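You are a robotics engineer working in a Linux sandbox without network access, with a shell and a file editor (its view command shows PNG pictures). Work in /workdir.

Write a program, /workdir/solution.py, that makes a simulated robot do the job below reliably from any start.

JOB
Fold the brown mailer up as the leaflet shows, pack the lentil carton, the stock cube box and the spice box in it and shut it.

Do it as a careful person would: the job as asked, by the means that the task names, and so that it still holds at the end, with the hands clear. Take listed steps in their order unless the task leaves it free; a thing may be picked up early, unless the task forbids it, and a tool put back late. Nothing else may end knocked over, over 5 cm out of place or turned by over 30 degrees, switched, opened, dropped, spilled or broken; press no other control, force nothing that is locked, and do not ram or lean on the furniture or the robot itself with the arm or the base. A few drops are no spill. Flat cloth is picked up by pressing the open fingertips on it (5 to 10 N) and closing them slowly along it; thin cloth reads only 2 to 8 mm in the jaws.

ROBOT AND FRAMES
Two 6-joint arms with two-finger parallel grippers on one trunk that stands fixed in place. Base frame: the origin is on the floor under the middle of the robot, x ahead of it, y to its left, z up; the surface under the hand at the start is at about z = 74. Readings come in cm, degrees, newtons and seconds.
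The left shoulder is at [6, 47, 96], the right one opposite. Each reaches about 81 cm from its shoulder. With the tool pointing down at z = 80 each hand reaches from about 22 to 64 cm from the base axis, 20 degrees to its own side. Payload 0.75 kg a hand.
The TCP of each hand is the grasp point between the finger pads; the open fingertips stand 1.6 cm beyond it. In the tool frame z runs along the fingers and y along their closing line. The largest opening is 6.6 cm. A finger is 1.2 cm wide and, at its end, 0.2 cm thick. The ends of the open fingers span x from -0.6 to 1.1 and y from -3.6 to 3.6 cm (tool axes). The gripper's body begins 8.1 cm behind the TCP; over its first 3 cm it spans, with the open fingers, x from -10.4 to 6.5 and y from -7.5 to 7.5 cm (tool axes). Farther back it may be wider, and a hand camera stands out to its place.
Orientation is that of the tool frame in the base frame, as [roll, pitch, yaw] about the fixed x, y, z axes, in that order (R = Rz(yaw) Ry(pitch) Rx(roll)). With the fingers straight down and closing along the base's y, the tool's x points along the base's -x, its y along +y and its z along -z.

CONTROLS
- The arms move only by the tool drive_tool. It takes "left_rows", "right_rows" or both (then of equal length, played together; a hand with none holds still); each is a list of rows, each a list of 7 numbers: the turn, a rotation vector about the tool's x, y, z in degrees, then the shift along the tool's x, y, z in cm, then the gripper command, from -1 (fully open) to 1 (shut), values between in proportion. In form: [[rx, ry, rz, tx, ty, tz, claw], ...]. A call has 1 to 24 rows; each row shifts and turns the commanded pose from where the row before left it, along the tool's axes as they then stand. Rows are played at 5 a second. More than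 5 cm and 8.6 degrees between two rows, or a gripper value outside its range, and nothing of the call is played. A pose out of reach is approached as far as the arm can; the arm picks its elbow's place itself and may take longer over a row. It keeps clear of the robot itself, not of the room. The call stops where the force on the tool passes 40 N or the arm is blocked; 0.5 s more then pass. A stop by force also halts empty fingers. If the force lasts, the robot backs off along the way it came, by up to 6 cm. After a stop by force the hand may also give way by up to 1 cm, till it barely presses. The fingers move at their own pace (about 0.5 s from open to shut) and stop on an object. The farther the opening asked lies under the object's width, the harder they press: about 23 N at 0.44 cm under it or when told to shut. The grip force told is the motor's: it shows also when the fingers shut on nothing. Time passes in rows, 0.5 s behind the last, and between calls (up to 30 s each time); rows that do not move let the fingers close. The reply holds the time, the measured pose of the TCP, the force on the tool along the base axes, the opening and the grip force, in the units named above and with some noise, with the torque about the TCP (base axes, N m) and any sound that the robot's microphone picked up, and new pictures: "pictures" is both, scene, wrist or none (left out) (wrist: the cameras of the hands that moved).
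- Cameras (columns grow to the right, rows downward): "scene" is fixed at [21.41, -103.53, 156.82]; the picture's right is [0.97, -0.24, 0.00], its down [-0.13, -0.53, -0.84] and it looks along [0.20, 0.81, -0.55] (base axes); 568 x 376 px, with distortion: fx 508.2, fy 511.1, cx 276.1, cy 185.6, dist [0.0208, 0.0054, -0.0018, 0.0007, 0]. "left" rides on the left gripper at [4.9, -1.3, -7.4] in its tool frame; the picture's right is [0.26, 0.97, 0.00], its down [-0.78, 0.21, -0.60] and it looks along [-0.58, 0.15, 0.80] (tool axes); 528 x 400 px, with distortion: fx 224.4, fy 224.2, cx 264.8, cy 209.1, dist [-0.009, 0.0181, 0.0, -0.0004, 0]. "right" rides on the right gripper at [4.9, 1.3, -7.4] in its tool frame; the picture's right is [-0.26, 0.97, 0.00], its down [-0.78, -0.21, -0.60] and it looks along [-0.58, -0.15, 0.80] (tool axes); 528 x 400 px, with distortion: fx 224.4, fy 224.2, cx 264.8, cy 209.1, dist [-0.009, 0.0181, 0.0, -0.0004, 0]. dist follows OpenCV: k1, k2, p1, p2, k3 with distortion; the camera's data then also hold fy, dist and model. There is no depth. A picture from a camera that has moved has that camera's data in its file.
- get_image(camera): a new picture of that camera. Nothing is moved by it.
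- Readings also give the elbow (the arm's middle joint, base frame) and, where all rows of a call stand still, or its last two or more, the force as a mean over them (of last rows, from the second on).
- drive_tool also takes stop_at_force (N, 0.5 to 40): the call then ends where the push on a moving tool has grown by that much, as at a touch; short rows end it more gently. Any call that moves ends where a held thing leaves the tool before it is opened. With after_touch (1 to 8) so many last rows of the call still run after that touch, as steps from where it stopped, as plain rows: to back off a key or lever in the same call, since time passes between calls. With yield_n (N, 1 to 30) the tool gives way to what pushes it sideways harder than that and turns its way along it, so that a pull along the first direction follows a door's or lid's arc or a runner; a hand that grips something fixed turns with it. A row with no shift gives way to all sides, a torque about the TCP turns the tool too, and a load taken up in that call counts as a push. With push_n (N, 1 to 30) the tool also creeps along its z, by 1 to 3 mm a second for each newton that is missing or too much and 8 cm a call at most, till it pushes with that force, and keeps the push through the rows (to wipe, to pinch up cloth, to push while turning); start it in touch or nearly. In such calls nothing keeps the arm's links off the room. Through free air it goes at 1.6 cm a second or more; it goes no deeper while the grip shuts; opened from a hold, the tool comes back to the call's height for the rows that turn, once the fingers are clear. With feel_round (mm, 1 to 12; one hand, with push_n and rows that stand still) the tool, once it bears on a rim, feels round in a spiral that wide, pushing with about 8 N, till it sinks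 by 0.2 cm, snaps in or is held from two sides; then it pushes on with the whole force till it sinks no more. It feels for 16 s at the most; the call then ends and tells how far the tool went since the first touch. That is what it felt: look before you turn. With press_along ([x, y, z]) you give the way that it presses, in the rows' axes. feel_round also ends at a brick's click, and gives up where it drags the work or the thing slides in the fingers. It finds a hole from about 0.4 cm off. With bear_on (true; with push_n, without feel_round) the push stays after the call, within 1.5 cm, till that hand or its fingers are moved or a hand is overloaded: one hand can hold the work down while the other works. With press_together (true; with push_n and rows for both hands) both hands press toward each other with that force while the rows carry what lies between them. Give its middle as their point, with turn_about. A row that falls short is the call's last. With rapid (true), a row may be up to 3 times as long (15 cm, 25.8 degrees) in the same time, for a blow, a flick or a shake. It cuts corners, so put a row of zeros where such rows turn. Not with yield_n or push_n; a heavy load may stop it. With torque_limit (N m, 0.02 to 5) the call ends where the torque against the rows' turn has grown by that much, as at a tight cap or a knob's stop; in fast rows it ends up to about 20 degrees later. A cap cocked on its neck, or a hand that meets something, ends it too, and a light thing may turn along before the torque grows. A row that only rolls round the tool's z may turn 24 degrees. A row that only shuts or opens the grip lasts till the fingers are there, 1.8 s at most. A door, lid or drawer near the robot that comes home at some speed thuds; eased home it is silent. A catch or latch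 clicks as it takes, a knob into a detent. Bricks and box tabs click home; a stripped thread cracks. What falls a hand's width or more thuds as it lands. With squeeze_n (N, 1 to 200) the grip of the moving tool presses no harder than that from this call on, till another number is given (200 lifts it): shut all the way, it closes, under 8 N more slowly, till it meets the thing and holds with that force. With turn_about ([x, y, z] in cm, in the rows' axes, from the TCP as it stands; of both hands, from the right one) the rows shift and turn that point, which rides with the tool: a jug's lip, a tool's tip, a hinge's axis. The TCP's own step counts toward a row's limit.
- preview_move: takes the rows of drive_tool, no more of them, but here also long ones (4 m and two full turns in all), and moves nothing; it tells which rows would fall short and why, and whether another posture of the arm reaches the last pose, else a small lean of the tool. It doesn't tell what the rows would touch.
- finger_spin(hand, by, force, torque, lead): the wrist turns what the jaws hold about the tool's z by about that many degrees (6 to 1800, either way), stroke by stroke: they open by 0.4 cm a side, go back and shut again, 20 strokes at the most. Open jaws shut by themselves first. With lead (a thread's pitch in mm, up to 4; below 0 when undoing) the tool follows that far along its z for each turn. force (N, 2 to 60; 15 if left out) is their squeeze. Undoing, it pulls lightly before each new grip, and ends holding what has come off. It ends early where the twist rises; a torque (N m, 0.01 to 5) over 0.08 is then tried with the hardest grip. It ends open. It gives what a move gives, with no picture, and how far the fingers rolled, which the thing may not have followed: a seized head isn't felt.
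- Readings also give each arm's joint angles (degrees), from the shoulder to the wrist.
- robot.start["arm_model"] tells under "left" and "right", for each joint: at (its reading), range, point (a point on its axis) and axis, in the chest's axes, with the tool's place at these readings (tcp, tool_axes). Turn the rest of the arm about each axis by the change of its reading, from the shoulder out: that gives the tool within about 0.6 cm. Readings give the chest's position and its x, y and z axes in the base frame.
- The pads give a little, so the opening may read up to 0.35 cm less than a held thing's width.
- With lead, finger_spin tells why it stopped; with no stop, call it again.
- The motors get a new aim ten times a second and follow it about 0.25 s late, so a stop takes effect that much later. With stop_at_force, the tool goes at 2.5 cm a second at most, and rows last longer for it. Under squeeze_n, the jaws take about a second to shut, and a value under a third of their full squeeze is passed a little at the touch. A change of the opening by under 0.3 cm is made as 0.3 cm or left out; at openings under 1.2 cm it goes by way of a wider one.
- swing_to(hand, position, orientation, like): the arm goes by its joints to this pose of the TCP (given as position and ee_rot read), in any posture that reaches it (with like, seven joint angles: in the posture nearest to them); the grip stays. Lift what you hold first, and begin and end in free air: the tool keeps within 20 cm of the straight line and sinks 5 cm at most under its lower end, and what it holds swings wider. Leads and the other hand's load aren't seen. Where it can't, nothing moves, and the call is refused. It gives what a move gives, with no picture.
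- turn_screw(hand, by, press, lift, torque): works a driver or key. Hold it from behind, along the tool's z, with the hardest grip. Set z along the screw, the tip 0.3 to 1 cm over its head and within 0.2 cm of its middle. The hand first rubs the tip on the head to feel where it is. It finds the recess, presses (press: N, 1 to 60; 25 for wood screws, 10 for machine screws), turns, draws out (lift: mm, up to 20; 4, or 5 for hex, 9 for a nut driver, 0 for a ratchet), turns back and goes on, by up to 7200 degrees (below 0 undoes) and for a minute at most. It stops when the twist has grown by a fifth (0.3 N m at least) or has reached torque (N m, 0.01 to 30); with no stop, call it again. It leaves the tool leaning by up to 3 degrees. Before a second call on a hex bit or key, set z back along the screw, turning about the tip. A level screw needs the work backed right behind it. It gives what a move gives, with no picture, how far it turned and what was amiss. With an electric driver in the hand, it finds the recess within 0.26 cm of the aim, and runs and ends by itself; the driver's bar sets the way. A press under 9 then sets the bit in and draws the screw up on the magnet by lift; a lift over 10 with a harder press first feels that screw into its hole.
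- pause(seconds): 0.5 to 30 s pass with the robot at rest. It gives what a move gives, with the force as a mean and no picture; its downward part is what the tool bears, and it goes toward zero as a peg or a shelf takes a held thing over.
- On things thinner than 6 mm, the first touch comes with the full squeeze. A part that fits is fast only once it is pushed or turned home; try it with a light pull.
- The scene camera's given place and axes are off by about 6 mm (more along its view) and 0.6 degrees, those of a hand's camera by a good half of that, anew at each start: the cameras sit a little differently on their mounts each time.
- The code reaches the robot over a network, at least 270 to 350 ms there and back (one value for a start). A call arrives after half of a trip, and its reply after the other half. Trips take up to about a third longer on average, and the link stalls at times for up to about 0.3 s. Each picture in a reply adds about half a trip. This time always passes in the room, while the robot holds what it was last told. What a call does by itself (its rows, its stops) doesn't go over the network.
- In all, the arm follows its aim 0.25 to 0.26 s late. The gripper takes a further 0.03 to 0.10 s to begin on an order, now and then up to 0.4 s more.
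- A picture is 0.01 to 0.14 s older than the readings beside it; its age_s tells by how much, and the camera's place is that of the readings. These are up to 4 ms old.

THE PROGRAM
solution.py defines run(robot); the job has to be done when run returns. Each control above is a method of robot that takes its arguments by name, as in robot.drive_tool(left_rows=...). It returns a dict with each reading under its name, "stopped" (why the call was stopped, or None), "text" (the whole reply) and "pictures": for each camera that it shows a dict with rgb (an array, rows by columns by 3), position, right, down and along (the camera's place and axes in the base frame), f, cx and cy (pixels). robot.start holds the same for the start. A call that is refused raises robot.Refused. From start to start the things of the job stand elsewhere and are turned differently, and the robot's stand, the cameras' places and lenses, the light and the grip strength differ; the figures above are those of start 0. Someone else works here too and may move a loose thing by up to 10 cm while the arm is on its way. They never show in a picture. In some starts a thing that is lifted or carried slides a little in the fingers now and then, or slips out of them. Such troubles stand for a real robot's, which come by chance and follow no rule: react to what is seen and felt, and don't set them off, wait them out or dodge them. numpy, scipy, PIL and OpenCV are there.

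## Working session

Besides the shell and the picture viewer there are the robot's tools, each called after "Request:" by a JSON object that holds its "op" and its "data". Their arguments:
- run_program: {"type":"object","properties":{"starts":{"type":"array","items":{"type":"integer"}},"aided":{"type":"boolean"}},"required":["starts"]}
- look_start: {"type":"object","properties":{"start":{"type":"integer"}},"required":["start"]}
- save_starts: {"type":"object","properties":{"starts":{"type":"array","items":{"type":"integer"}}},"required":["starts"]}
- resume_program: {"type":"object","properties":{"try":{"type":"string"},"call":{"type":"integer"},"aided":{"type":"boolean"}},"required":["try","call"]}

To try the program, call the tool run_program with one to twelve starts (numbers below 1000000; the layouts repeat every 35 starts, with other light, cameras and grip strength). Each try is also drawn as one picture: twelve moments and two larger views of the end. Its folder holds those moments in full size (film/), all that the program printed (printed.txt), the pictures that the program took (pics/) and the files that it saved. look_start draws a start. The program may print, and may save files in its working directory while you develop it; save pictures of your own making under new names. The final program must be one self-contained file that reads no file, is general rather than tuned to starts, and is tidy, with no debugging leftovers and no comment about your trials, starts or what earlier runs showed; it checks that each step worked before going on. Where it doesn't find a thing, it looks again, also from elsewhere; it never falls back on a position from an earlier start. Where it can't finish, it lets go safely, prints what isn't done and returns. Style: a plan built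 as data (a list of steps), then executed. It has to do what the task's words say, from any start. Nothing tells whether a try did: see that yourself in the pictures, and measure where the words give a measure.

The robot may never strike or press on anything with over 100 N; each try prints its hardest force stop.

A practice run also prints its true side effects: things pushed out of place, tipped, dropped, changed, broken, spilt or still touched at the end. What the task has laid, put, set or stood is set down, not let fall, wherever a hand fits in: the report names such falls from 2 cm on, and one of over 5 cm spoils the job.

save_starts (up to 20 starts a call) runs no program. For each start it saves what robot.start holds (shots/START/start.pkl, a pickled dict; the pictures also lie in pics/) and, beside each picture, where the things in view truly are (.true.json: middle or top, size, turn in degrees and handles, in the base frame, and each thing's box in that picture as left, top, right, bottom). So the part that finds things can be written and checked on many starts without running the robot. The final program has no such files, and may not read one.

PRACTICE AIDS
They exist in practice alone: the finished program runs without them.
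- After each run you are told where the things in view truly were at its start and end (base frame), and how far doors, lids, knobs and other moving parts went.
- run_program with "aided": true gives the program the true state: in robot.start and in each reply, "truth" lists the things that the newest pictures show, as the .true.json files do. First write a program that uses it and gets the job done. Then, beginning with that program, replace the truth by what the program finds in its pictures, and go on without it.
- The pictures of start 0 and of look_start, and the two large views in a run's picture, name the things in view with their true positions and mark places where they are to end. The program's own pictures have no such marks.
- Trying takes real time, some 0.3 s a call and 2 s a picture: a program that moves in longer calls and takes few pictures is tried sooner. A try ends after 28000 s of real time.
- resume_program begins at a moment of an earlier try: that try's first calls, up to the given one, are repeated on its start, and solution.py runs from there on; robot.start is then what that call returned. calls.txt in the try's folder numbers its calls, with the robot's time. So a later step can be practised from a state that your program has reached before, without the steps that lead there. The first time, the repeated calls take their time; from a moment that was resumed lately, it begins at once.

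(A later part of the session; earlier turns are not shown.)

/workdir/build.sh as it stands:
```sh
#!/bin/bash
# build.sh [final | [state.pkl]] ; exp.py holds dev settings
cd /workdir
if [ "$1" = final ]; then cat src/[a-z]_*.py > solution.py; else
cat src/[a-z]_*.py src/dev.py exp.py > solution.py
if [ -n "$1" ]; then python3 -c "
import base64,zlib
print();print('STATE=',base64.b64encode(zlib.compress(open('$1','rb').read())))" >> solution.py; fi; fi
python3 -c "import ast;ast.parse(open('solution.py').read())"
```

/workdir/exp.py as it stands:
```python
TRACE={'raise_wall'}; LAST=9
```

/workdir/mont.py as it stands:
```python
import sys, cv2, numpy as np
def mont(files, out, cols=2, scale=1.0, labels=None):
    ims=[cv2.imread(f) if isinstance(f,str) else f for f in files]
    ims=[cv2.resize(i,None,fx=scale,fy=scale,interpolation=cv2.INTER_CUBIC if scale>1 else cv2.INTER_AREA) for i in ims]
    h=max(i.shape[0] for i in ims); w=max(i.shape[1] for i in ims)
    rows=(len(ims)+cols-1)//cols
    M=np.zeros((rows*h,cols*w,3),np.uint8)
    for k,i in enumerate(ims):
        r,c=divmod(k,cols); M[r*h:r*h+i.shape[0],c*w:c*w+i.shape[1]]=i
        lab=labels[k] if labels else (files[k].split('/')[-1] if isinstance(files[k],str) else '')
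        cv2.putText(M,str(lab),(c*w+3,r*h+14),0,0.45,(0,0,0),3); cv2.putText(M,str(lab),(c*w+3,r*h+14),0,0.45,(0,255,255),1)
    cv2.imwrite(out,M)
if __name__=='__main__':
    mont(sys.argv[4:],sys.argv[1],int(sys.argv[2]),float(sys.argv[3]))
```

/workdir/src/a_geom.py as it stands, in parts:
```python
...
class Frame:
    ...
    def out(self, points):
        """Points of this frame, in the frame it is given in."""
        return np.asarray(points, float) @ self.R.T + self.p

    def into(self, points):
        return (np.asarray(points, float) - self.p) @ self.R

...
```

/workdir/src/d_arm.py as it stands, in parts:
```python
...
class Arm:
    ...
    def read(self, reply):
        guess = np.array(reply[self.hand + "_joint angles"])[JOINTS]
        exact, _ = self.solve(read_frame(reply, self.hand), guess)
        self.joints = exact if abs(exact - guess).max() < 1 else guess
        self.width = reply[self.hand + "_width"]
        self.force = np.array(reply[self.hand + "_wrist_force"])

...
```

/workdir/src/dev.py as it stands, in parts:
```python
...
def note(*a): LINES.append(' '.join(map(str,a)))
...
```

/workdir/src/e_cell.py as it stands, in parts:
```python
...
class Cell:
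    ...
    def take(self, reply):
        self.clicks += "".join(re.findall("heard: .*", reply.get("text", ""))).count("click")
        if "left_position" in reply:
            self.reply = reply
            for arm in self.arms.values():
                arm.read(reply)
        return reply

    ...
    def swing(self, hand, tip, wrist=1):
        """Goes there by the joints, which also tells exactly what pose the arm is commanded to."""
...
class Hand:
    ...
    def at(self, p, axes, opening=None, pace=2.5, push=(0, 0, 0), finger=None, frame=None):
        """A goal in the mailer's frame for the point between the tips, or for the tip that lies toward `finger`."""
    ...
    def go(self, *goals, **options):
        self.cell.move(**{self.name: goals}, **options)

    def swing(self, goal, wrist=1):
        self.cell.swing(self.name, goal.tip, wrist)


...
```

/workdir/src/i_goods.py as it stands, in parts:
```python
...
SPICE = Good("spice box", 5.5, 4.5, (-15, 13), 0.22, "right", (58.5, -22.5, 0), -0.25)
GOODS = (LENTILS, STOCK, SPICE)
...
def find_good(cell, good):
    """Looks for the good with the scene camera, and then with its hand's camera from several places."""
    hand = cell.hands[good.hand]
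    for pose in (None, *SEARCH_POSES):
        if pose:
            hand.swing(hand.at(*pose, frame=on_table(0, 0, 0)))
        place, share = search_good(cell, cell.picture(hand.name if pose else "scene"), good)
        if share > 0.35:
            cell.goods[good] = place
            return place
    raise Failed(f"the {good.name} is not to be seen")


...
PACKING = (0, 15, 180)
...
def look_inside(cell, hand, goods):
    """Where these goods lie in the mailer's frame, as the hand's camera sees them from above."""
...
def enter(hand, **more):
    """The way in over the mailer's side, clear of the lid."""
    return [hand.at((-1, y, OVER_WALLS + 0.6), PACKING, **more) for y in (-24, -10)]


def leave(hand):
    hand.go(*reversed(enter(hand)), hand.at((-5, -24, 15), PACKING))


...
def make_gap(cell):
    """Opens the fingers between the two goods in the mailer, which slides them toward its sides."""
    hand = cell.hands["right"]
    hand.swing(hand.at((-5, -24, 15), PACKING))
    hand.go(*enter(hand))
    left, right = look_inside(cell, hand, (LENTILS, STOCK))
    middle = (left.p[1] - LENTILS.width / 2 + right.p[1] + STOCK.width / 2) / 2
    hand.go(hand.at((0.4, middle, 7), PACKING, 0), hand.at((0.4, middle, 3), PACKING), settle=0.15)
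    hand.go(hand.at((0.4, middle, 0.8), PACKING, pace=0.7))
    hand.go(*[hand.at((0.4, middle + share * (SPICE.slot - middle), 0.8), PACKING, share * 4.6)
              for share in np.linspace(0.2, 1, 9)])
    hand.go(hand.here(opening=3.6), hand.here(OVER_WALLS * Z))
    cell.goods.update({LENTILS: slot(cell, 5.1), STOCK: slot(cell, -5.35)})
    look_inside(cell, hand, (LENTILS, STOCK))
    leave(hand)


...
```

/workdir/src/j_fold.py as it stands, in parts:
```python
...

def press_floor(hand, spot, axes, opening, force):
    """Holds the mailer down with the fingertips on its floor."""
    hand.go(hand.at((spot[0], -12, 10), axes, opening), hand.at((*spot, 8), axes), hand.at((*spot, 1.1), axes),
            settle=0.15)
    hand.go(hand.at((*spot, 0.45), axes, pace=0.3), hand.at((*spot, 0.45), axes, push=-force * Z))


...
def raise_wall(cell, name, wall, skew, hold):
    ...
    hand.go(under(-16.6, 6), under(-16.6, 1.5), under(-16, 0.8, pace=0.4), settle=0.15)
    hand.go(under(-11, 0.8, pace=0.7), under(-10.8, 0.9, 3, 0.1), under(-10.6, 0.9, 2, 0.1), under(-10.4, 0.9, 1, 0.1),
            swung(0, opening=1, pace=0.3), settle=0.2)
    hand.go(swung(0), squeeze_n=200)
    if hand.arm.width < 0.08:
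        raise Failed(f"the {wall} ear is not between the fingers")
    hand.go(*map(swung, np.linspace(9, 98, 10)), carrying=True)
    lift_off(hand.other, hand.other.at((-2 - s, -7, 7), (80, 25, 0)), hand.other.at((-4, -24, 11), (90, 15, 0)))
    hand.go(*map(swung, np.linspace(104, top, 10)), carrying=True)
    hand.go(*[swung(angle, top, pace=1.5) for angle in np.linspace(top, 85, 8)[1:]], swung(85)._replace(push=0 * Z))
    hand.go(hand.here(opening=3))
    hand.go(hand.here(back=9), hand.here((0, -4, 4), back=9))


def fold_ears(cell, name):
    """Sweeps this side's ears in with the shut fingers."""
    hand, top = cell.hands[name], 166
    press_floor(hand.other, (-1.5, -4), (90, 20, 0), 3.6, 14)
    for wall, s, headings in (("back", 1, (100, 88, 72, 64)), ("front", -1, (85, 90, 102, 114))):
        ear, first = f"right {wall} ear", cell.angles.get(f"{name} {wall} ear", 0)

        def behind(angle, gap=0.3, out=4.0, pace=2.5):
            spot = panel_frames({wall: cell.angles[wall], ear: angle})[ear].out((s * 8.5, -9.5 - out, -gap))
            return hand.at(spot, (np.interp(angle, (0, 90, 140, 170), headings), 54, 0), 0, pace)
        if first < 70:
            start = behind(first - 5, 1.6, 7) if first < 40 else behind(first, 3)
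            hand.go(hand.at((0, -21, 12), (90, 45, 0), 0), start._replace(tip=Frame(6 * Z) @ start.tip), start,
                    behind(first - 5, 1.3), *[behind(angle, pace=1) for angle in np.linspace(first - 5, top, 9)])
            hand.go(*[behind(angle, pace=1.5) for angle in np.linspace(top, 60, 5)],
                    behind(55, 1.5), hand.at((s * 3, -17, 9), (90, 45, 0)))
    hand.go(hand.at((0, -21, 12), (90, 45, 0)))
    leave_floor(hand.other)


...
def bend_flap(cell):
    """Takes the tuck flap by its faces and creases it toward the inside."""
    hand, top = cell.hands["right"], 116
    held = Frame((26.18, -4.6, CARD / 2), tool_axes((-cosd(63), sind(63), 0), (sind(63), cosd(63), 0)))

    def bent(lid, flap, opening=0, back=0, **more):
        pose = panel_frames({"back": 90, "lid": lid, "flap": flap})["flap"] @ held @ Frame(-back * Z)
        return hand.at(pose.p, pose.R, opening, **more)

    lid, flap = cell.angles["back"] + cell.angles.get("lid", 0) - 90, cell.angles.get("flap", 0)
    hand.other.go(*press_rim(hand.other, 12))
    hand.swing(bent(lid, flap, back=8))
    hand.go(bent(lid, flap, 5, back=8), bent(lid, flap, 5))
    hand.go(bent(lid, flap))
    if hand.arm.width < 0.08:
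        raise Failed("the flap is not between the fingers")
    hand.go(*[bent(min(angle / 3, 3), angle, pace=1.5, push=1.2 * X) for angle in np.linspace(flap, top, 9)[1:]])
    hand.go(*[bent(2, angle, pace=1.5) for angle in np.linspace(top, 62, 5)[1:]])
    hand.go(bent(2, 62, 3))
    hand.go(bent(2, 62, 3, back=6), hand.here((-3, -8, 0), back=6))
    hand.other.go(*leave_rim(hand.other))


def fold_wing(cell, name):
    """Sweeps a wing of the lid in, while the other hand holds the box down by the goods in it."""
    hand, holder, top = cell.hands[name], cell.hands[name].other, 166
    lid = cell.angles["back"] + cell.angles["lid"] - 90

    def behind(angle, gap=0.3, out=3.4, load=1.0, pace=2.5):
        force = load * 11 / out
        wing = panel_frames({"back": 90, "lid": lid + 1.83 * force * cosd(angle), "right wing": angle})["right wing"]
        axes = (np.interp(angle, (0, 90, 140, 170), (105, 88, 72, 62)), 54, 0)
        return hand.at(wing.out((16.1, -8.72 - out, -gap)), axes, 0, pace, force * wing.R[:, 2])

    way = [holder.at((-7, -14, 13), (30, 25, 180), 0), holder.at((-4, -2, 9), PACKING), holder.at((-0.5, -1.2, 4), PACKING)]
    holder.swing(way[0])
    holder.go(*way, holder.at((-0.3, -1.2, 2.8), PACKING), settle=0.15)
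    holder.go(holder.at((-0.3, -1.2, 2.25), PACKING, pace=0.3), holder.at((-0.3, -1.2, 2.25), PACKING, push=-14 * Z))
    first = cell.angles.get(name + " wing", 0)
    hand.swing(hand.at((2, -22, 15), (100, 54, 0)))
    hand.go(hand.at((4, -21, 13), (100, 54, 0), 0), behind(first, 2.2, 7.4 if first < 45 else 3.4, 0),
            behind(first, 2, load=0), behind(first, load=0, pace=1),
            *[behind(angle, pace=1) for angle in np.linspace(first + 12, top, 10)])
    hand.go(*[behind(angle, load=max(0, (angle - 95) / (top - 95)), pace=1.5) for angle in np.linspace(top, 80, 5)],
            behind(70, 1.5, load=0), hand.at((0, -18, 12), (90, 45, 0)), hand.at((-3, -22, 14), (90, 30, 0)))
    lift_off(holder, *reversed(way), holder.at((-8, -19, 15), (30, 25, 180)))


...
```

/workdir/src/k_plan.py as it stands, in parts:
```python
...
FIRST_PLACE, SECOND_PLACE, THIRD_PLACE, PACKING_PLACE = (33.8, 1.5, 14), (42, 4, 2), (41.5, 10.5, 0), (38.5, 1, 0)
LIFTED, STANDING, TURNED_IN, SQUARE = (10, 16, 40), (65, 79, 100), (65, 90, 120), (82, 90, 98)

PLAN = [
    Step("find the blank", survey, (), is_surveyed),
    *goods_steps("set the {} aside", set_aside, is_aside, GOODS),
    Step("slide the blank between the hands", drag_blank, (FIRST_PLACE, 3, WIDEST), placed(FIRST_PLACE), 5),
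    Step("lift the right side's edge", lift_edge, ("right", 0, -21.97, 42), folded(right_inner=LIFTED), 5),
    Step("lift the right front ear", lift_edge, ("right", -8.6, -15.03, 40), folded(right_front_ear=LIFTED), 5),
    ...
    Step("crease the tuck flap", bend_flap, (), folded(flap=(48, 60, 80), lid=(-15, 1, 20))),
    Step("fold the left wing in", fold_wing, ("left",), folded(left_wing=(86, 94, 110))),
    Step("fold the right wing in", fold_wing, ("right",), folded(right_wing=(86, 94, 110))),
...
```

```bash
cd /workdir && cat $(ls -d runs/* | tail -1)/dev.txt | cut -c1-260
```

```text
9 raise the back wall #176
   [rais1324] [ 0. -0.] 0.3 t0 | r [-3.1  0.   1.1] e[-0.1  0.  -0. ] w4.96 F[-2. -5.  4.]
   [rais1324] [0.2 0.2] -0.2 t0 | r [-2.8  0.3  0.6] e[0.2 0.3 0.2] w4.96 F[-2. -7. 24.]
   [rais1325] [0.2 0.2] -0.2 t0 | r [-2.8  0.3  0.6] e[0.2 0.3 0.2] w4.96 F[-2. -4. 23.]
   [rais1327] [0.2 0.2] -0.2 t0 | l [ 8.8 14.5  2.1] e[-0.1  0.1 -0. ] w4.03 F[-5.  4.  3.] r [-2.8  0.3  0.6] e[0.2 0.3 0.2] w4.96 F[-1. -4. 22.]
   [rais1328] [0.2 0.2] -0.2 t0 Lbe=41 | l [ 9.  10.2  0.8] e[ 0.1  0.1 -0.1] w0.96 F[-4.  3.  4.] r [-2.8  0.3  0.6] e[0.2 0.3 0.2] w4.96 F[-2. -4. 22.]
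   [rais1330] [0.2 0.2] -0.2 t0 Lbe=49 | l [ 9.  10.1  0.8] e[ 0.1  0.1 -0.1] w0.19 F[-1.  2.  5.] r [-2.8  0.3  0.6] e[0.2 0.3 0.2] w4.96 F[-1. -4. 21.]
   [rais1333] [0.1 0.3] 0.3 t0 B=98 Lbe=-2 | l [ 5.7 10.7  2.8] e[ 0.2  0.3 -0.3] w0.19 F[6. 4. 5.] r [-2.9  0.3  0.6] e[0.1 0.3 0.2] w4.96 F[-2. -6. 22.]
   [rais1334] [-0.5 -0.2] 1.4 t0 B=98 Lbe=-4 | l [ 4.9 10.3  2.9] e[-0.6 -0.1 -0.3] w0.19 F[ 4. -0.  6.] r [ -4.  -23.9  10.9] e[ 0.   0.1 -0.1] w4.96 F[ 6.  4. -3.]
   [rais1335] [-0.9  0.1] -0.5 t0 B=146 Lbe=-36 | l [ 3.4 10.3  2.1] e[0.  0.1 0.2] w0.32 F[ 1. -1. 10.] r [ -4.1 -24.   10.9] e[-0.1  0.  -0.1] w4.96 F[ 4.  3. -4.]
   [rais1336] [ 0.  -0.1] 1.0 t3 B=84 Lbe=-1 | l [ 6.  10.4  2.9] e[-0.1  0.  -0.3] w0.19 F[-3.  2.  3.] r [ -4.2 -24.   10.9] e[-0.2 -0.  -0.1] w4.96 F[ 3.  2. -4.]
   [rais1337] [ 0.  -0.1] 0.9 t0 B=76 Lbe=-2 | l [ 6.  10.3  3.1] e[-0.1 -0.1 -0.1] w2.98 F[-3.  2.  4.] r [ -4.2 -24.   11. ] e[-0.2 -0.  -0. ] w4.96 F[ 3.  2. -3.]
   [rais1338] [ 0.  -0.1] 0.9 t0 Lbe=-2 | l [ 6.6 22.2 11.3] e[ 0.1 -0.1 -0.1] w2.98 F[ 5. -2. -4.] r [ -4.2 -24.   11. ] e[-0.2 -0.  -0. ] w4.96 F[ 3.  3. -2.]
  look [33.5  0.4] 13.0 q[0.76] err [-0.1 -0. ] 0.2 B=75 lid=-0 Lbe=-3/-2 Rbe=-9
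end #209
done
```

```bash
cd /workdir && python3 - <<'E'
import re
p='src/j_fold.py'; s=open(p).read()
s=s.replace("""def press_floor(hand, spot""","""def let_set(cell, seconds):
    \"\"\"Keeps a crease bent for a while, so that it takes its set.\"\"\"
    cell.take(cell.robot.pause(seconds=seconds))


def press_floor(hand, spot""")
s=s.replace("""np.linspace(104, top, 10)), carrying=True)
""","""np.linspace(104, top, 10)), carrying=True)
    let_set(cell, 15)
""")
s=s.replace("""for angle in np.linspace(first - 5, top, 9)])
""","""for angle in np.linspace(first - 5, top, 9)])
            let_set(cell, 3)
""")
open(p,'w').write(s)
E
echo "TRACE={'square_walls','fold_ears'}; LAST=14; PLAN[14]=PLAN[14]._replace(tries=1)" > exp.py && ./build.sh runs/054_start14/state_9.pkl; cat > last.sh <<'E'
#!/bin/bash
cd /workdir; d=$(ls -d runs/* | tail -${2:-1}); for x in $d; do echo "== $x"; cat $x/dev.txt | cut -c1-${1:-200}; done
E
chmod +x last.sh
```

```text
(no output)
```

Request:
{"op": "resume_program", "data": {"try": "054_start14", "call": 176, "aided": true}}

```text
start 14: the program ran to its end; ended at 628 s after 154 calls; force stops 0; side effects: none; picture: runs/057_start14/film.png
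truly, at the start (base frame, cm): brown mailer middle [30.8, -5.0, 74.1], turned -89.0 degrees; lentil carton middle [47.6, 31.2, 74.9], turned -108.0 degrees; brown mailer inside top [31.2, -5.0, 74.3], turned -89.0 degrees; stock cube box middle [53.2, 22.5, 74.9], turned -101.0 degrees; spice box middle [52.0, -25.6, 74.9], turned -78.0 degrees; brown mailer left inner wall middle [30.5, 14.2, 74.1], turned to 0.0 degrees (shut 90.0, open 0.0); brown mailer left wall top middle [30.5, 11.0, 74.1], turned to 0.0 degrees (shut 90.0, open 0.0); brown mailer back wall middle [39.6, -4.8, 74.1], turned to -0.0 degrees (shut 90.0, open 0.0); brown mailer right outer wall middle [31.1, -17.7, 74.1], turned to -0.0 degrees (shut 90.0, open 0.0); brown mailer left outer wall middle [30.6, 7.8, 74.1], turned to -0.0 degrees (shut 90.0, open 0.0); brown mailer right back ear middle [39.7, -16.9, 74.1], turned to 0.0 degrees (shut 90.0, open 0.0); brown mailer left back ear middle [39.3, 7.3, 74.1], turned to 0.0 degrees (shut 90.0, open 0.0); brown mailer right wall top middle [31.1, -21.0, 74.1], turned to 0.0 degrees (shut 90.0, open 0.0); brown mailer front wall middle [22.1, -5.1, 74.1], turned to 0.0 degrees (shut 90.0, open 0.0); brown mailer right front ear middle [22.4, -17.2, 74.1], turned to -0.0 degrees (shut 90.0, open 0.0); brown mailer left front ear middle [21.9, 7.0, 74.1], turned to -0.0 degrees (shut 90.0, open 0.0)
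truly, at the end (base frame, cm): brown mailer middle [41.0, 3.7, 74.1], turned -87.0 degrees; lentil carton middle [49.6, 36.4, 74.9], turned -82.0 degrees; brown mailer inside top [41.4, 3.8, 74.3], turned -87.0 degrees; stock cube box middle [54.9, 27.9, 74.9], turned -82.0 degrees; spice box middle [57.4, -22.9, 74.9], turned -91.0 degrees; brown mailer left lid wing middle [46.1, 14.9, 85.8], turned to 1.5 degrees (shut 90.0, open 0.0); brown mailer left inner wall middle [39.9, 22.8, 74.9], turned to 15.0 degrees (shut 90.0, open 0.0); brown mailer right inner wall middle [42.1, -15.3, 75.0], turned to 15.5 degrees (shut 90.0, open 0.0); brown mailer right lid wing middle [47.4, -6.7, 85.8], turned to -1.3 degrees (shut 90.0, open 0.0); brown mailer left wall top middle [40.1, 19.7, 74.2], turned to 0.5 degrees (shut 90.0, open 0.0); brown mailer left front ear middle [37.2, 12.8, 76.9], turned to 96.0 degrees (shut 90.0, open 0.0); brown mailer right front ear middle [38.3, -5.8, 76.9], turned to 92.4 degrees (shut 90.0, open 0.0); brown mailer right wall top middle [41.9, -12.2, 74.2], turned to 0.6 degrees (shut 90.0, open 0.0); brown mailer left outer wall middle [40.3, 16.5, 74.2], turned to 0.0 degrees (shut 90.0, open 0.0); brown mailer right outer wall middle [41.8, -9.0, 74.2], turned to 0.4 degrees (shut 90.0, open 0.0); brown mailer left back ear middle [43.8, 13.2, 76.9], turned to 94.7 degrees (shut 90.0, open 0.0)
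truly, parts that move: brown mailer left inner wall turns from 90 (shut) to 0 (open) degrees: 0 at the start, 0 to 15.1 on the way, 15 at the end; brown mailer left wall top turns from 90 (shut) to 0 (open) degrees: 0 at the start, 0 to 1.1 on the way, 0.5 at the end; brown mailer back wall turns from 90 (shut) to 0 (open) degrees: -0 at the start, -0 to 149.8 on the way, 90.1 at the end; brown mailer right outer wall turns from 90 (shut) to 0 (open) degrees: -0 at the start, -0 to 2.1 on the way, 0.4 at the end; brown mailer left outer wall turns from 90 (shut) to 0 (open) degrees: -0 at the start, -0.1 to 1.6 on the way, 0 at the end; brown mailer right back ear turns from 90 (shut) to 0 (open) degrees: 0 at the start, -17.9 to 163.3 on the way, 94.6 at the end; brown mailer left back ear turns from 90 (shut) to 0 (open) degrees: 0 at the start, -40.1 to 163.5 on the way, 94.7 at the end; brown mailer right wall top turns from 90 (shut) to 0 (open) degrees: 0 at the start, 0 to 0.9 on the way, 0.6 at the end
done
```

```bash
cd /workdir && ./last.sh 110
```

```text
== runs/057_start14
9 raise the back wall #176
  look [35.9 -0.1] 25.5 q[0.79] err [-0.1 -0. ] 0.0 B=83 lid=-1 Lbe=-14/-13 Rbe=-20
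10 slide the blank outward #199
  look [41.   3.2] 6.7 q[0.78] err [-0.  0.] 0.1
  look [41.7  3.7] 3.7 q[0.78] err [-0.1 -0. ] -0.0
11 raise the front wall #231
  look [41.6  3.9] 3.5 q[0.71] err [-0.1  0. ] 0.0 F=84 Lfe=-15/-16 Rfe=-6/-9
12 fold the right ears in #255
   [fold1350] [ 0.1 -0. ] 0.0 t0 | l [-1.6  3.9  1.1] e[-0.1 -0.1  0. ] w3.58 F[ 1. -0.  3.]
   [fold1350] [ 0.2 -0.1] 0.0 t0 | l [-1.5  3.9  0.5] e[ 0.  -0.1  0.1] w3.58 F[-0.  1. 16.]
   [fold1359] [ 0.2 -0.1] 0.0 t0 Rbe=163 | l [-1.5  3.9  0.6] e[ 0.  -0.1  0.1] w3.58 F[-0.  1. 15.] r [ 5.2 -
   [fold1362] [ 0.2 -0.1] 0.0 t0 Rbe=95 | l [-1.5  3.9  0.6] e[ 0.  -0.1  0.1] w3.58 F[-0.  0. 16.] r [  3.1 -
   [fold1359] [ 0.2 -0.1] 0.0 t0 F=77 Rfe=159 Rbe=95 | l [-1.5  3.9  0.6] e[ 0.  -0.1  0.1] w3.58 F[-1. -0. 16
   [fold1362] [ 0.2 -0.1] 0.0 t0 F=77 Rfe=92 Rbe=95 | l [-1.5  3.9  0.6] e[ 0.  -0.1  0.1] w3.58 F[ 1.  0. 17.
   [fold1364] [ 0.2 -0.1] -0.0 t0 F=77 Rfe=92 Rbe=95 | l [-1.5  3.9  0.6] e[ 0.  -0.1  0.1] w3.58 F[ 0.  1. 16
   [fold1365] [ 0.1 -0.1] -0.0 t0 Rfe=92 |
  look [41.6  3.7] 3.5 q[0.69] err [-0.1 -0. ] 0.1 Rfe=75/92 Rbe=93/95
13 fold the left ears in #282
   [fold1350] [0.1 0. ] -0.1 t0 Rfe=92 | r [-1.5 -4.   1. ] e[ 0.  -0.  -0.1] w3.58 F[-0.  1. -3.]
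   [fold1350] [0.1 0.1] -0.1 t0 Rfe=92 | r [-1.2 -3.9  0.6] e[0.3 0.1 0.1] w3.58 F[-1. -2. 16.]
   [fold1359] [0.1 0.1] -0.1 t0 Lbe=163 Rfe=92 | l [5.2 5.6 3. ] e[-0.2 -0.1 -0.1] w0.0 F[-6.  4.  4.] r [-1.2
   [fold1362] [0.1 0.1] -0.1 t0 Lbe=95 Rfe=92 | l [ 3.1 16.9  9. ] e[ 0.1 -0.1  0. ] w0.0 F[ 8. -2. -4.] r [-1
   [fold1359] [0.1 0.1] -0.1 t0 Lfe=165 Lbe=95 Rfe=92 | l [-5.   5.9  3. ] e[0.2 0.2 0. ] w0.0 F[-4.  3.  3.] 
   [fold1362] [0.1 0.1] -0.1 t0 Lfe=96 Lbe=95 Rfe=92 | l [-3.1 17.1  8.8] e[-0.1  0.1 -0.2] w0.0 F[ 0. -0. -5.
   [fold1364] [0.1 0.1] -0.1 t0 Lfe=96 Lbe=95 Rfe=92 | l [-0.1 21.  11.8] e[-0.1  0.  -0.2] w0.0 F[-1.  0. -4.
   [fold1365] [0.1 0.1] -0.1 t0 Lfe=96 Rfe=92 | l [ 0. 21. 12.] e[ 0. -0. -0.] w0.0 F[ 1. -1. -4.]
  look [41.6  3.7] 3.7 q[0.71] err [-0.  -0.1] 0.3 Lfe=80/96 Lbe=93/95 Rfe=74/92
14 push the walls upright #311
   [squa1371] [0.  0.1] -0.3 t0 Lfe=96 Rfe=92 Rbe=95 | r [-1.9 -4.5  1.1] e[-0.1  0.  -0. ] w0.0 F[-2. -2.  3.
   [squa1371] [0.2 0.2] -0.3 t0 Lfe=96 Rfe=92 Rbe=95 | r [-1.8 -4.5  0.4] e[-0.  0. -0.] w0.0 F[-2. -2. 16.]
   [squa1373] [0.2 0.2] -0.3 t0 F=90 Lfe=96 Rfe=92 Rbe=95 | l [-9. 16. 10.] e[ 0. -0.  0.] w0.0 F[ 4. -3. -3.]
   [squa1377] [0.2 0.2] -0.3 t0 F=90 B=90 Rfe=92 Rbe=95 | r [-1.8 -4.5  0.4] e[-0.  0. -0.] w0.0 F[-0. -1. 15.
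   [squa1379] [0.1 0.1] -0.3 t0 Lfe=96 Rfe=92 Rbe=95 |
  look [41.8  3.8] 3.5 q[0.82] err [-0. -0.] 0.1 F=85 B=89 Lfe=80/96 Rfe=74/92
end #330
done
```

```bash
cd /workdir && python3 view.py last '#326-330' -o
```

```text
runs/057_start14 3
```

View /workdir/v/a.png

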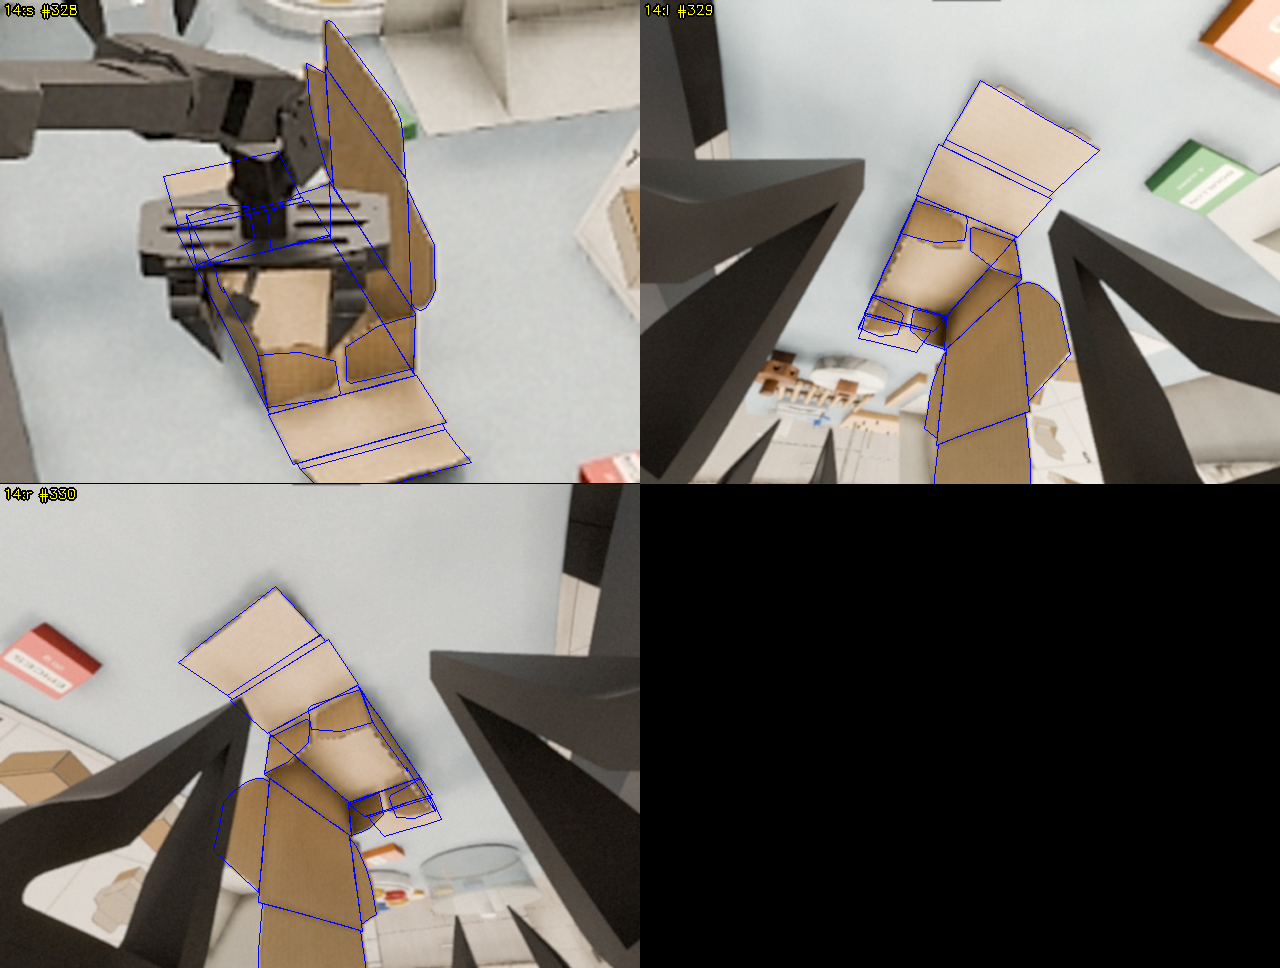

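```bash
cd /workdir && python3 - <<'E'
p='src/j_fold.py'; s=open(p).read()
s=s.replace("""np.linspace(flap, top, 9)[1:]])
""","""np.linspace(flap, top, 9)[1:]])
    let_set(cell, 2)
""")
s=s.replace("""np.linspace(first + 12, top, 10)])
""","""np.linspace(first + 12, top, 10)])
    let_set(cell, 3)
""")
s=s.replace("if first < 70:","if first < 55:")
open(p,'w').write(s)
p='src/k_plan.py'; s=open(p).read()
s=s.replace("(65, 79, 100), (65, 90, 120), (82, 90, 98)","(70, 83, 100), (55, 93, 120), (80, 90, 98)")
open(p,'w').write(s)
E
echo "" > exp.py && ./build.sh runs/057_start14/state_15.pkl
```

```text
(no output)
```

Request:
{"op": "resume_program", "data": {"try": "057_start14", "call": 330, "aided": true}}

```text
start 14: the program ran to its end; ended at 1168 s after 286 calls; force stops 0; side effects: none; picture: runs/058_start14/film.png
truly, at the start (base frame, cm): brown mailer middle [30.8, -5.0, 74.1], turned -89.0 degrees; lentil carton middle [47.6, 31.2, 74.9], turned -108.0 degrees; brown mailer inside top [31.2, -5.0, 74.3], turned -89.0 degrees; stock cube box middle [53.2, 22.5, 74.9], turned -101.0 degrees; spice box middle [52.0, -25.6, 74.9], turned -78.0 degrees; brown mailer left inner wall middle [30.5, 14.2, 74.1], turned to 0.0 degrees (shut 90.0, open 0.0); brown mailer left wall top middle [30.5, 11.0, 74.1], turned to 0.0 degrees (shut 90.0, open 0.0); brown mailer back wall middle [39.6, -4.8, 74.1], turned to -0.0 degrees (shut 90.0, open 0.0); brown mailer right outer wall middle [31.1, -17.7, 74.1], turned to -0.0 degrees (shut 90.0, open 0.0); brown mailer left outer wall middle [30.6, 7.8, 74.1], turned to -0.0 degrees (shut 90.0, open 0.0); brown mailer right back ear middle [39.7, -16.9, 74.1], turned to 0.0 degrees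 (shut 90.0, open 0.0); brown mailer left back ear middle [39.3, 7.3, 74.1], turned to 0.0 degrees (shut 90.0, open 0.0); brown mailer right wall top middle [31.1, -21.0, 74.1], turned to 0.0 degrees (shut 90.0, open 0.0); brown mailer front wall middle [22.1, -5.1, 74.1], turned to 0.0 degrees (shut 90.0, open 0.0); brown mailer right front ear middle [22.4, -17.2, 74.1], turned to -0.0 degrees (shut 90.0, open 0.0); brown mailer left front ear middle [21.9, 7.0, 74.1], turned to -0.0 degrees (shut 90.0, open 0.0)
truly, at the end (base frame, cm): brown mailer middle [37.5, 1.8, 74.1], turned -91.0 degrees; lentil carton middle [38.1, 7.1, 75.2], turned -98.0 degrees; brown mailer right wall top middle [37.3, -7.7, 79.9], turned to 93.9 degrees (shut 90.0, open 0.0); brown mailer left wall top middle [37.7, 11.3, 79.9], turned to 93.4 degrees (shut 90.0, open 0.0); brown mailer right lid wing middle [36.9, -6.6, 78.9], turned to 97.8 degrees (shut 90.0, open 0.0); brown mailer left lid wing middle [37.3, 10.1, 78.9], turned to 99.9 degrees (shut 90.0, open 0.0); brown mailer right outer wall middle [37.3, -8.0, 77.1], turned to 89.5 degrees (shut 90.0, open 0.0); brown mailer left outer wall middle [37.7, 11.7, 77.1], turned to 89.5 degrees (shut 90.0, open 0.0); brown mailer tuck flap middle [31.9, 1.9, 79.5], turned to 98.7 degrees (shut 90.0, open 0.0); eight-sided hub middle [26.0, -38.5, 77.9], turned -90.0 degrees; brown mailer lid middle [37.6, 1.8, 81.0], turned to 78.5 degrees (shut 90.0, open 0.0); brown mailer front wall middle [31.6, 1.9, 77.0], turned to 89.2 degrees (shut 90.0, open 0.0); marble foot middle [40.0, -38.5, 76.7], turned -90.0 degrees; brown mailer back wall middle [43.3, 1.7, 77.1], turned to 91.1 degrees (shut 90.0, open 0.0); yoghurt maker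 cover middle [33.0, 58.3, 79.6], turned -179.0 degrees; square post middle [54.5, -43.0, 75.2], turned -98.0 degrees
truly, parts that move: brown mailer left inner wall turns from 90 (shut) to 0 (open) degrees: 0 at the start, 0 to 109.7 on the way, 85.8 at the end; brown mailer left wall top turns from 90 (shut) to 0 (open) degrees: 0 at the start, 0 to 98.3 on the way, 93.4 at the end; brown mailer back wall turns from 90 (shut) to 0 (open) degrees: -0 at the start, -0 to 149.8 on the way, 91.1 at the end; brown mailer right outer wall turns from 90 (shut) to 0 (open) degrees: -0 at the start, -0 to 90.4 on the way, 89.5 at the end; brown mailer left outer wall turns from 90 (shut) to 0 (open) degrees: -0 at the start, -0 to 90.4 on the way, 89.5 at the end; brown mailer right back ear turns from 90 (shut) to 0 (open) degrees: 0 at the start, -17.9 to 162 on the way, 89.5 at the end; brown mailer left back ear turns from 90 (shut) to 0 (open) degrees: 0 at the start, -40.1 to 165.1 on the way, 89.5 at the end; brown mailer right wall top turns from 90 (shut) to 0 (open) degrees: 0 at the start, 0 to 98.2 on the way, 93.9 at the end
FAILED at 27 shut the lid: the right hand cannot reach [32.5  0.2 85.4]
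```

```bash
cd /workdir && ./last.sh 220
```

```text
== runs/058_start14
15 roll the left side in #330
    # 344 STOP stopped in row 9 (left hand): the held thing left the tool; the commanded pose is now the measured one ['carry_out:1612', 'roll_side:1414']
    # 348 heard: click, click
  look [41.6  3.8] 4.5 q[0.81] err [-0.1 -0.1] 0.3 Lfe=80/90 Lo=87/90 Lt=101/80 Li=86/99 Rfe=74/91
16 slide the box to the left #358
  look [41.6 10.7] 0.8 q[0.73] err [-0.  -0.1] 0.0 Lt=101/82 Li=86/98 Rfe=74/91
17 roll the right side in #369
    # 378 STOP stopped in row 9 (right hand): the held thing left the tool; the commanded pose is now the measured one ['carry_out:1612', 'roll_side:1414']
    # 381 heard: click, click
  look [41.5 11.4] -0.0 q[0.74] err [ 0. -0.] -0.2 Lt=101/95 Rfe=76/90 Ro=88/90 Rt=103/80 Ri=84/99
18 press the sides home #392
  look [41.4 11.6] 0.1 q[0.75] err [-0.  -0.1] 0.0 Lo=88/90 Lt=101/94 Ro=88/90 Rt=103/94
19 slide the box between the hands #401
  look [38.5  1.6] 0.0 q[0.76] err [-0.1 -0. ] 0.3 Lt=101/94 Rt=103/94
20 pack the lentil carton #412
  lenti s [45.9 35.1] 58 s0.24 err [-4.6 -0.8] 50
  lenti l [50.4 36.4] 7 s0.51 err [ 0.  -0.2] -1
  lenti l [47.1 40.6] 7 s0.41 err [ 0.3 -0.4] -0
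  FAILED: the lentil carton is no longer where it was
   [fail] [0.1 0. ] -0.3 t0 Rt=94 | l [10.1 34.5  7.4] e[-0. -0. -0.] w6.59 F[-6.  1.  2.] r [ -7.  -21.6  15. ] e[0.1 0.  0. ] w6.59 F[0. 0. 0.]
  lenti s [ 56.  -39.8] 69 s0.21 err [  0.5 -83.6] 62
  lenti l [45.1 43. ] 6 s0.40 err [-0.1 -0.1] -1
  lenti l [45.2 43.3] 7 s0.54 err [0.1 0.2] 0
  lenti l [45.3 43.2] 7 s0.57 err [0.2 0.1] 0
  lenti l [38.8  4.9] 0 s0.60 in [0.3 3.3] 0 err [-0.   0.1] 1
21 pack the stock cube box #450
  stock s [57.1 28.2] 83 s0.35 err [ 1.4 -0. ] 75
  stock l [55.7 28.1] 8 s0.63 err [ 0. -0.] 0
  stock l [55.8 28.1] 8 s0.61 err [0.1 0. ] -1
  stock l [39.  -2.1] 0 s0.56 in [ 0.5 -3.7] 0 err [ 0.1 -0.1] -0
22 make room between them #474
  lenti r [38.8  4.8] -1 s0.65 in [0.3 3.2] -1 err [ 0.1 -0. ] -0
  stock r [38.9 -2.2] 0 s0.54 in [ 0.4 -3.8] 0 err [ 0.  -0.1] 0
  lenti r [39.2  6.8] -7 s0.65 in [0.7 5.2] -7 err [ 0.1 -0. ] 0
  stock r [39.1 -4.1] 6 s0.56 in [ 0.6 -5.7] 6 err [-0.  -0.1] 0
23 pack the spice box #485
  spice s [ 58.3 -22.6] -4 s0.71 err [0.1 0.1] -3
  spice r [ 58.4 -22.6] -0 s0.62 err [0.2 0.2] 1
  spice r [ 58.4 -22.6] -2 s0.61 err [0.2 0.1] -1
  spice r [38.7  1.2] 3 s0.58 in [ 0.2 -0.3] 3 err [0. 0.] 2
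24 crease the tuck flap #504
  look [38.5  1.8] -0.5 q[0.77] err [-0.1 -0. ] 0.1 lid=5 flap=60/61 Lt=101/94 Rt=103/94
25 fold the left wing in #522
  look [38.5  1.8] -0.4 q[0.76] err [-0.1 -0. ] 0.1 Lt=101/94 Lw=85/94 Rt=103/94
  look [38.5  1.8] -0.5 q[0.76] err [-0.1 -0. ] 0.1 Lt=101/94 Lw=92/100 Rt=104/94
26 fold the right wing in #557
  look [38.5  1.8] -0.7 q[0.78] err [-0.1 -0. ] 0.3 Lt=101/94 Lw=93/100 Rbe=84/90 Rt=104/94 Rw=93/98
27 shut the lid #574
  look [38.2  1.9] -1.0 q[0.82] err [-0. -0.] -0.0 lid=80/78 flap=91/99 Lt=101/93 Lw=92/100 Rbe=80/90 Rt=104/94
  FAILED: the right hand cannot reach [32.5  0.2 85.4]
   [fail] [0. 0.] 0.0 t0 flap=99 Lt=93 Lw=100 Rt=94 Rw=98 | l [-7.2 20.8 15.1] e[-0.1  0.   0.1] w6.59 F[ 3. -4. -2.] r [  2.9 -12.1  24.1] e[-0.1 -0.1  0.1] w6.56 F[-5. -4. -0.]
  look [38.2  1.9] -1.1 q[0.82] err [-0. -0.] -0.1 lid=80/78 flap=90/99 Lt=101/93 Lw=92/100 Rt=104/94 Rw=93/98
  FAILED: the right hand cannot reach [32.5  0.2 85.4]
   [fail] [0. 0.] 0.1 t0 flap=99 Lt=93 Lw=100 Rt=94 Rw=98 | l [-7.4 20.9 14.9] e[-0.   0.1 -0.1] w6.59 F[-0. -0.  2.] r [  3.  -11.9  24.1] e[-0.   0.1  0.1] w6.56 F[-3. -1.  0.]
  look [38.2  1.9] -1.0 q[0.82] err [-0. -0.] -0.0 lid=80/78 flap=90/99 Lt=101/93 Lw=92/100 Rt=103/94 Rw=93/98
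FAILED at 27 shut the lid: the right hand cannot reach [32.5  0.2 85.4]
```

```bash
cd /workdir && python3 - <<'E'
p='src/i_goods.py'; s=open(p).read()
s=s.replace("""        if share > 0.35:
            cell.goods[good] = place""","""        if share > (0.35 if pose else 0.5):
            cell.goods[good] = place""")
s=s.replace("""    hand.go(hand.at((0.4, middle, 7), PACKING, 0), hand.at((0.4, middle, 3), PACKING), settle=0.15)
    hand.go(hand.at((0.4, middle, 0.8), PACKING, pace=0.7))
    hand.go(*[hand.at((0.4, middle + share * (SPICE.slot - middle), 0.8), PACKING, share * 4.6)
              for share in np.linspace(0.2, 1, 9)])
""","""    x = (left.p[0] + right.p[0]) / 2 + 0.7
    hand.go(hand.at((x, middle, 7), PACKING, 0), hand.at((x, middle, 3), PACKING), settle=0.15)
    hand.go(hand.at((x, middle, 0.8), PACKING, pace=0.7))
    hand.go(*[hand.at((x, middle + share * (SPICE.slot - middle), 0.8), PACKING, share * 4.4)
              for share in np.linspace(0.2, 1, 9)])
""")
s+='''

def reach_out(cell, good):
    """How far from the mailer's middle line the good's outermost corner lies."""
    corners = [(x * good.length / 2, y * good.width / 2, 0) for x in (-1, 1) for y in (-1, 1)]
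    return abs(cell.box.into(cell.goods[good].out(corners))[:, 1]).max()


def close_up(cell):
    """Slides the outer goods against the middle one with a fingertip on each, to leave room for the wings."""
    hand = cell.hands["right"]
    hand.swing(hand.at((-5, -24, 15), PACKING))
    hand.go(*enter(hand))
    *outer, middle = look_inside(cell, hand, GOODS)
    for good, place in zip(GOODS, outer):
        side = np.sign(place.p[1])
        end = middle.p[1] + side * ((SPICE.width + good.width) / 2 - 0.2)

        def on_top(y, z, **more):
            return hand.at((place.p[0], y - 0.8 * side, z), PACKING, 0, **more)
        hand.go(on_top(place.p[1], 7), on_top(place.p[1], 2.9), settle=0.15)
        hand.go(on_top(place.p[1], 2.25, pace=0.3), on_top(place.p[1], 2.25, push=-3 * Z))
        hand.go(on_top(end, 2.25, pace=0.2, push=-3 * Z - 2 * side * Y))
        hand.go(on_top(end, 2.25), on_top(end, 3, pace=0.4), on_top(end, 7))
    look_inside(cell, hand, GOODS)
    leave(hand)
'''
open(p,'w').write(s)
p='src/k_plan.py'; s=open(p).read()
s=s.replace("wing=(86, 94, 110)","wing=(78, 95, 115)")
open(p,'w').write(s)
E
cat > exp.py <<'E'
TRACE={'close_up'}
def HOOK(cell):
    close_up(cell); note([round(reach_out(cell,g),2) for g in GOODS])
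E
./build.sh runs/058_start14/state_24.pkl
```

```text
(no output)
```

Request:
{"op": "resume_program", "data": {"try": "058_start14", "call": 504, "aided": true}}

```text
start 14: the program ran to its end; ended at 1170 s after 129 calls; force stops 0; side effects: none; picture: runs/059_start14/film.png
truly, at the start (base frame, cm): brown mailer middle [30.8, -5.0, 74.1], turned -89.0 degrees; lentil carton middle [47.6, 31.2, 74.9], turned -108.0 degrees; brown mailer inside top [31.2, -5.0, 74.3], turned -89.0 degrees; stock cube box middle [53.2, 22.5, 74.9], turned -101.0 degrees; spice box middle [52.0, -25.6, 74.9], turned -78.0 degrees; brown mailer left inner wall middle [30.5, 14.2, 74.1], turned to 0.0 degrees (shut 90.0, open 0.0); brown mailer left wall top middle [30.5, 11.0, 74.1], turned to 0.0 degrees (shut 90.0, open 0.0); brown mailer back wall middle [39.6, -4.8, 74.1], turned to -0.0 degrees (shut 90.0, open 0.0); brown mailer right outer wall middle [31.1, -17.7, 74.1], turned to -0.0 degrees (shut 90.0, open 0.0); brown mailer left outer wall middle [30.6, 7.8, 74.1], turned to -0.0 degrees (shut 90.0, open 0.0); brown mailer right back ear middle [39.7, -16.9, 74.1], turned to 0.0 degrees (shut 90.0, open 0.0); brown mailer left back ear middle [39.3, 7.3, 74.1], turned to 0.0 degrees (shut 90.0, open 0.0); brown mailer right wall top middle [31.1, -21.0, 74.1], turned to 0.0 degrees (shut 90.0, open 0.0); brown mailer front wall middle [22.1, -5.1, 74.1], turned to 0.0 degrees (shut 90.0, open 0.0); brown mailer right front ear middle [22.4, -17.2, 74.1], turned to -0.0 degrees (shut 90.0, open 0.0); brown mailer left front ear middle [21.9, 7.0, 74.1], turned to -0.0 degrees (shut 90.0, open 0.0)
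truly, at the end (base frame, cm): brown mailer middle [36.1, 2.5, 74.1], turned -91.0 degrees; lentil carton middle [36.7, 7.6, 75.2], turned -97.0 degrees; spice box middle [36.3, 2.0, 75.2], turned -90.0 degrees; brown mailer left wall top middle [36.2, 12.0, 79.9], turned to 93.4 degrees (shut 90.0, open 0.0); brown mailer right wall top middle [36.0, -7.0, 79.9], turned to 93.8 degrees (shut 90.0, open 0.0); brown mailer left lid wing middle [35.7, 11.1, 79.9], turned to 93.7 degrees (shut 90.0, open 0.0); brown mailer right lid wing middle [35.5, -6.0, 79.9], turned to 95.4 degrees (shut 90.0, open 0.0); brown mailer left outer wall middle [36.2, 12.3, 77.1], turned to 89.5 degrees (shut 90.0, open 0.0); brown mailer right outer wall middle [36.0, -7.4, 77.1], turned to 89.5 degrees (shut 90.0, open 0.0); brown mailer tuck flap middle [30.7, 2.6, 81.2], turned to 101.3 degrees (shut 90.0, open 0.0); brown mailer lid middle [36.5, 2.5, 81.9], turned to 69.5 degrees (shut 90.0, open 0.0); eight-sided hub middle [26.0, -38.5, 77.9], turned -90.0 degrees; brown mailer front wall middle [30.1, 2.6, 77.0], turned to 88.1 degrees (shut 90.0, open 0.0); marble foot middle [40.0, -38.5, 76.7], turned -90.0 degrees; brown mailer back wall middle [41.9, 2.4, 77.1], turned to 91.0 degrees (shut 90.0, open 0.0); yoghurt maker cover middle [33.0, 58.3, 79.6], turned -179.0 degrees
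truly, parts that move: brown mailer left inner wall turns from 90 (shut) to 0 (open) degrees: 0 at the start, 0 to 109.7 on the way, 85.9 at the end; brown mailer left wall top turns from 90 (shut) to 0 (open) degrees: 0 at the start, 0 to 98.3 on the way, 93.4 at the end; brown mailer back wall turns from 90 (shut) to 0 (open) degrees: -0 at the start, -0 to 91.3 on the way, 91 at the end; brown mailer right outer wall turns from 90 (shut) to 0 (open) degrees: -0 at the start, -0 to 90.4 on the way, 89.5 at the end; brown mailer left outer wall turns from 90 (shut) to 0 (open) degrees: -0 at the start, -0 to 90.4 on the way, 89.5 at the end; brown mailer right back ear turns from 90 (shut) to 0 (open) degrees: 0 at the start, 0 to 93.8 on the way, 89.5 at the end; brown mailer left back ear turns from 90 (shut) to 0 (open) degrees: 0 at the start, 0 to 95.6 on the way, 89.5 at the end; brown mailer right wall top turns from 90 (shut) to 0 (open) degrees: 0 at the start, 0 to 98.2 on the way, 93.8 at the end
FAILED at 27 shut the lid: the right hand cannot reach [30.5  1.9 86. ]
```

```bash
cd /workdir && ./last.sh 220
```

```text
== runs/059_start14
   [clos1235] [0.2 0.2] -0.3 t0 Rfe=90 Rt=94 | r [ -1.2 -10.    9.7] e[-0.2 -0.   0.1] w6.59 F[-4. -6.  1.]
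   [clos1236] [0.2 0.2] -0.3 t0 Lfe=90 Lt=94 Rfe=90 Rt=94 | r [-1.8  0.  10.9] e[-0.3  0.  -0.1] w6.59 F[ -4. -10.   0.]
  lenti r [39.2  6.8] -7 s0.64 in [0.7 5.2] -7 err [ 0.1 -0.1] -0
  stock r [39.2 -4.5] 6 s0.56 in [ 0.6 -6. ] 6 err [ 0.  -0.1] -1
  spice r [38.7  1.2] 1 s0.58 in [ 0.2 -0.3] 1 err [0. 0.] 0
   [clos1243] [0.2 0.2] -0.3 t0 Lfe=90 Lbe=90 Lt=94 Rt=94 | r [0.5 4.4 2.6] e[-0.1 -0.  -0.3] w0.0 F[-3. -6.  1.]
   [clos1244] [0.2 0.2] -0.3 t0 Lfe=90 Lbe=90 Lt=94 Rt=94 | r [0.6 4.4 2.3] e[-0.  -0.   0.1] w0.0 F[ -6. -13.   8.]
   [clos1245] [0.2 0.1] -0.3 t0 Lfe=90 Lbe=90 Lt=94 Rt=94 | r [0.6 3.3 2.3] e[-0.  -0.1  0.1] w0.0 F[ 7. 14. -2.]
   [clos1246] [0.2 0.1] -0.3 t0 Lfe=90 Lbe=90 Lt=94 Rt=94 | r [0.8 3.2 7. ] e[ 0.1 -0.2 -0. ] w0.0 F[ 1.  2. -4.]
   [clos1243] [0.2 0.1] -0.3 t0 Lt=94 Rfe=90 Rt=94 | r [ 0.7 -5.3  2.9] e[ 0.1 -0.  -0. ] w0.0 F[0. 1. 2.]
   [clos1244] [0.2 0.1] -0.3 t0 Lt=94 Rfe=90 Rt=94 | r [ 0.8 -5.2  2.3] e[0.1 0.  0. ] w0.0 F[-0. -0. 11.]
   [clos1245] [0.4 1.1] -0.3 t0 Lt=94 Rfe=90 Rt=94 | r [ 0.8 -3.8  2.3] e[0.2 0.  0.1] w0.0 F[-4. -9.  6.]
   [clos1246] [0.4 1.1] -0.3 t0 Lt=94 Rfe=90 Rt=94 | r [ 0.6 -3.9  6.9] e[-0.  -0.1 -0.1] w0.0 F[ 1.  1. -4.]
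   [clos1247] [0.4 1.1] -0.3 t0 Lt=94 Rfe=90 Rt=94 | r [-1.7  0.1 11. ] e[-0.2  0.1 -0. ] w6.56 F[ -5. -10.   1.]
  lenti r [39.3  7.6] -5 s0.64 in [0.8 6. ] -5 err [ 0.1 -0.1] 2
  stock r [39.4 -3.3] 6 s0.54 in [ 0.8 -4.9] 6 err [ 0.  -0.1] -0
  spice r [38.8  2.2] 1 s0.59 in [0.3 0.6] 1 err [-0.   0.1] 1
   [clos1248] [0.4 1.1] -0.3 t0 Lfe=90 Lbe=90 Lt=94 Rfe=90 Rt=94 |
[np.float64(8.89), np.float64(7.43), np.float64(2.89)]
24 crease the tuck flap #536
  look [38.7  2.7] -0.0 q[0.74] err [-0.1 -0. ] 0.3 lid=2 flap=59/60 Lfe=81/90 Lt=101/94 Rfe=79/90 Rt=103/94
25 fold the left wing in #554
  look [38.7  2.7] -0.1 q[0.77] err [-0. -0.] 0.3 Lt=101/94 Lw=84/94 Rt=103/94
26 fold the right wing in #574
  look [38.7  2.7] -0.2 q[0.79] err [-0.1 -0. ] 0.0 Lt=101/94 Lw=84/94 Rt=103/94 Rw=94/98
27 shut the lid #591
  look [36.8  2.6] -0.3 q[0.82] err [-0.1 -0. ] 0.2 lid=71/70 flap=96/101 Lt=101/93 Lw=84/94 Rbe=80/90 Rt=103/94
  FAILED: the right hand cannot reach [31.6  0.6 87.2]
   [fail] [0.1 0. ] -0.2 t0 flap=101 Lt=93 Lw=94 Ro=90 Rt=94 | l [-5.1 21.1 15. ] e[-0.  0.  0.] w6.59 F[ 4. -3. -1.] r [  3.  -12.1  24. ] e[ 0.  -0.1  0. ] w6.59 F[-4. -1. -1.]
  look [36.8  2.6] -0.4 q[0.84] err [-0.1 -0.1] 0.2 lid=71/70 flap=91/101 Lt=101/93 Lw=84/94 Rt=103/94
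  FAILED: the right hand cannot reach [30.5  1.9 86. ]
   [fail] [0.1 0.1] -0.2 t0 flap=101 Lo=90 Lt=93 Lw=94 Ro=90 Rt=94 | l [-7.2 21.  14.9] e[ 0.   0.1 -0.1] w6.59 F[ 0. -0.  3.] r [  3.2 -12.   24.1] e[ 0.2 -0.   0.1] w6.59 F[-4. -3.  1.]
  look [36.8  2.6] -0.5 q[0.83] err [-0.1 -0. ] 0.1 lid=71/70 flap=91/101 Lt=101/93 Lw=84/94 Rt=103/94
FAILED at 27 shut the lid: the right hand cannot reach [30.5  1.9 86. ]
```

```bash
cd /workdir && cat > exp.py <<'E'
TRACE={'shut_lid','cams'}; PLAN[27]=PLAN[27]._replace(tries=1)
E
./build.sh runs/059_start14/state_27.pkl
```

```text
(no output)
```

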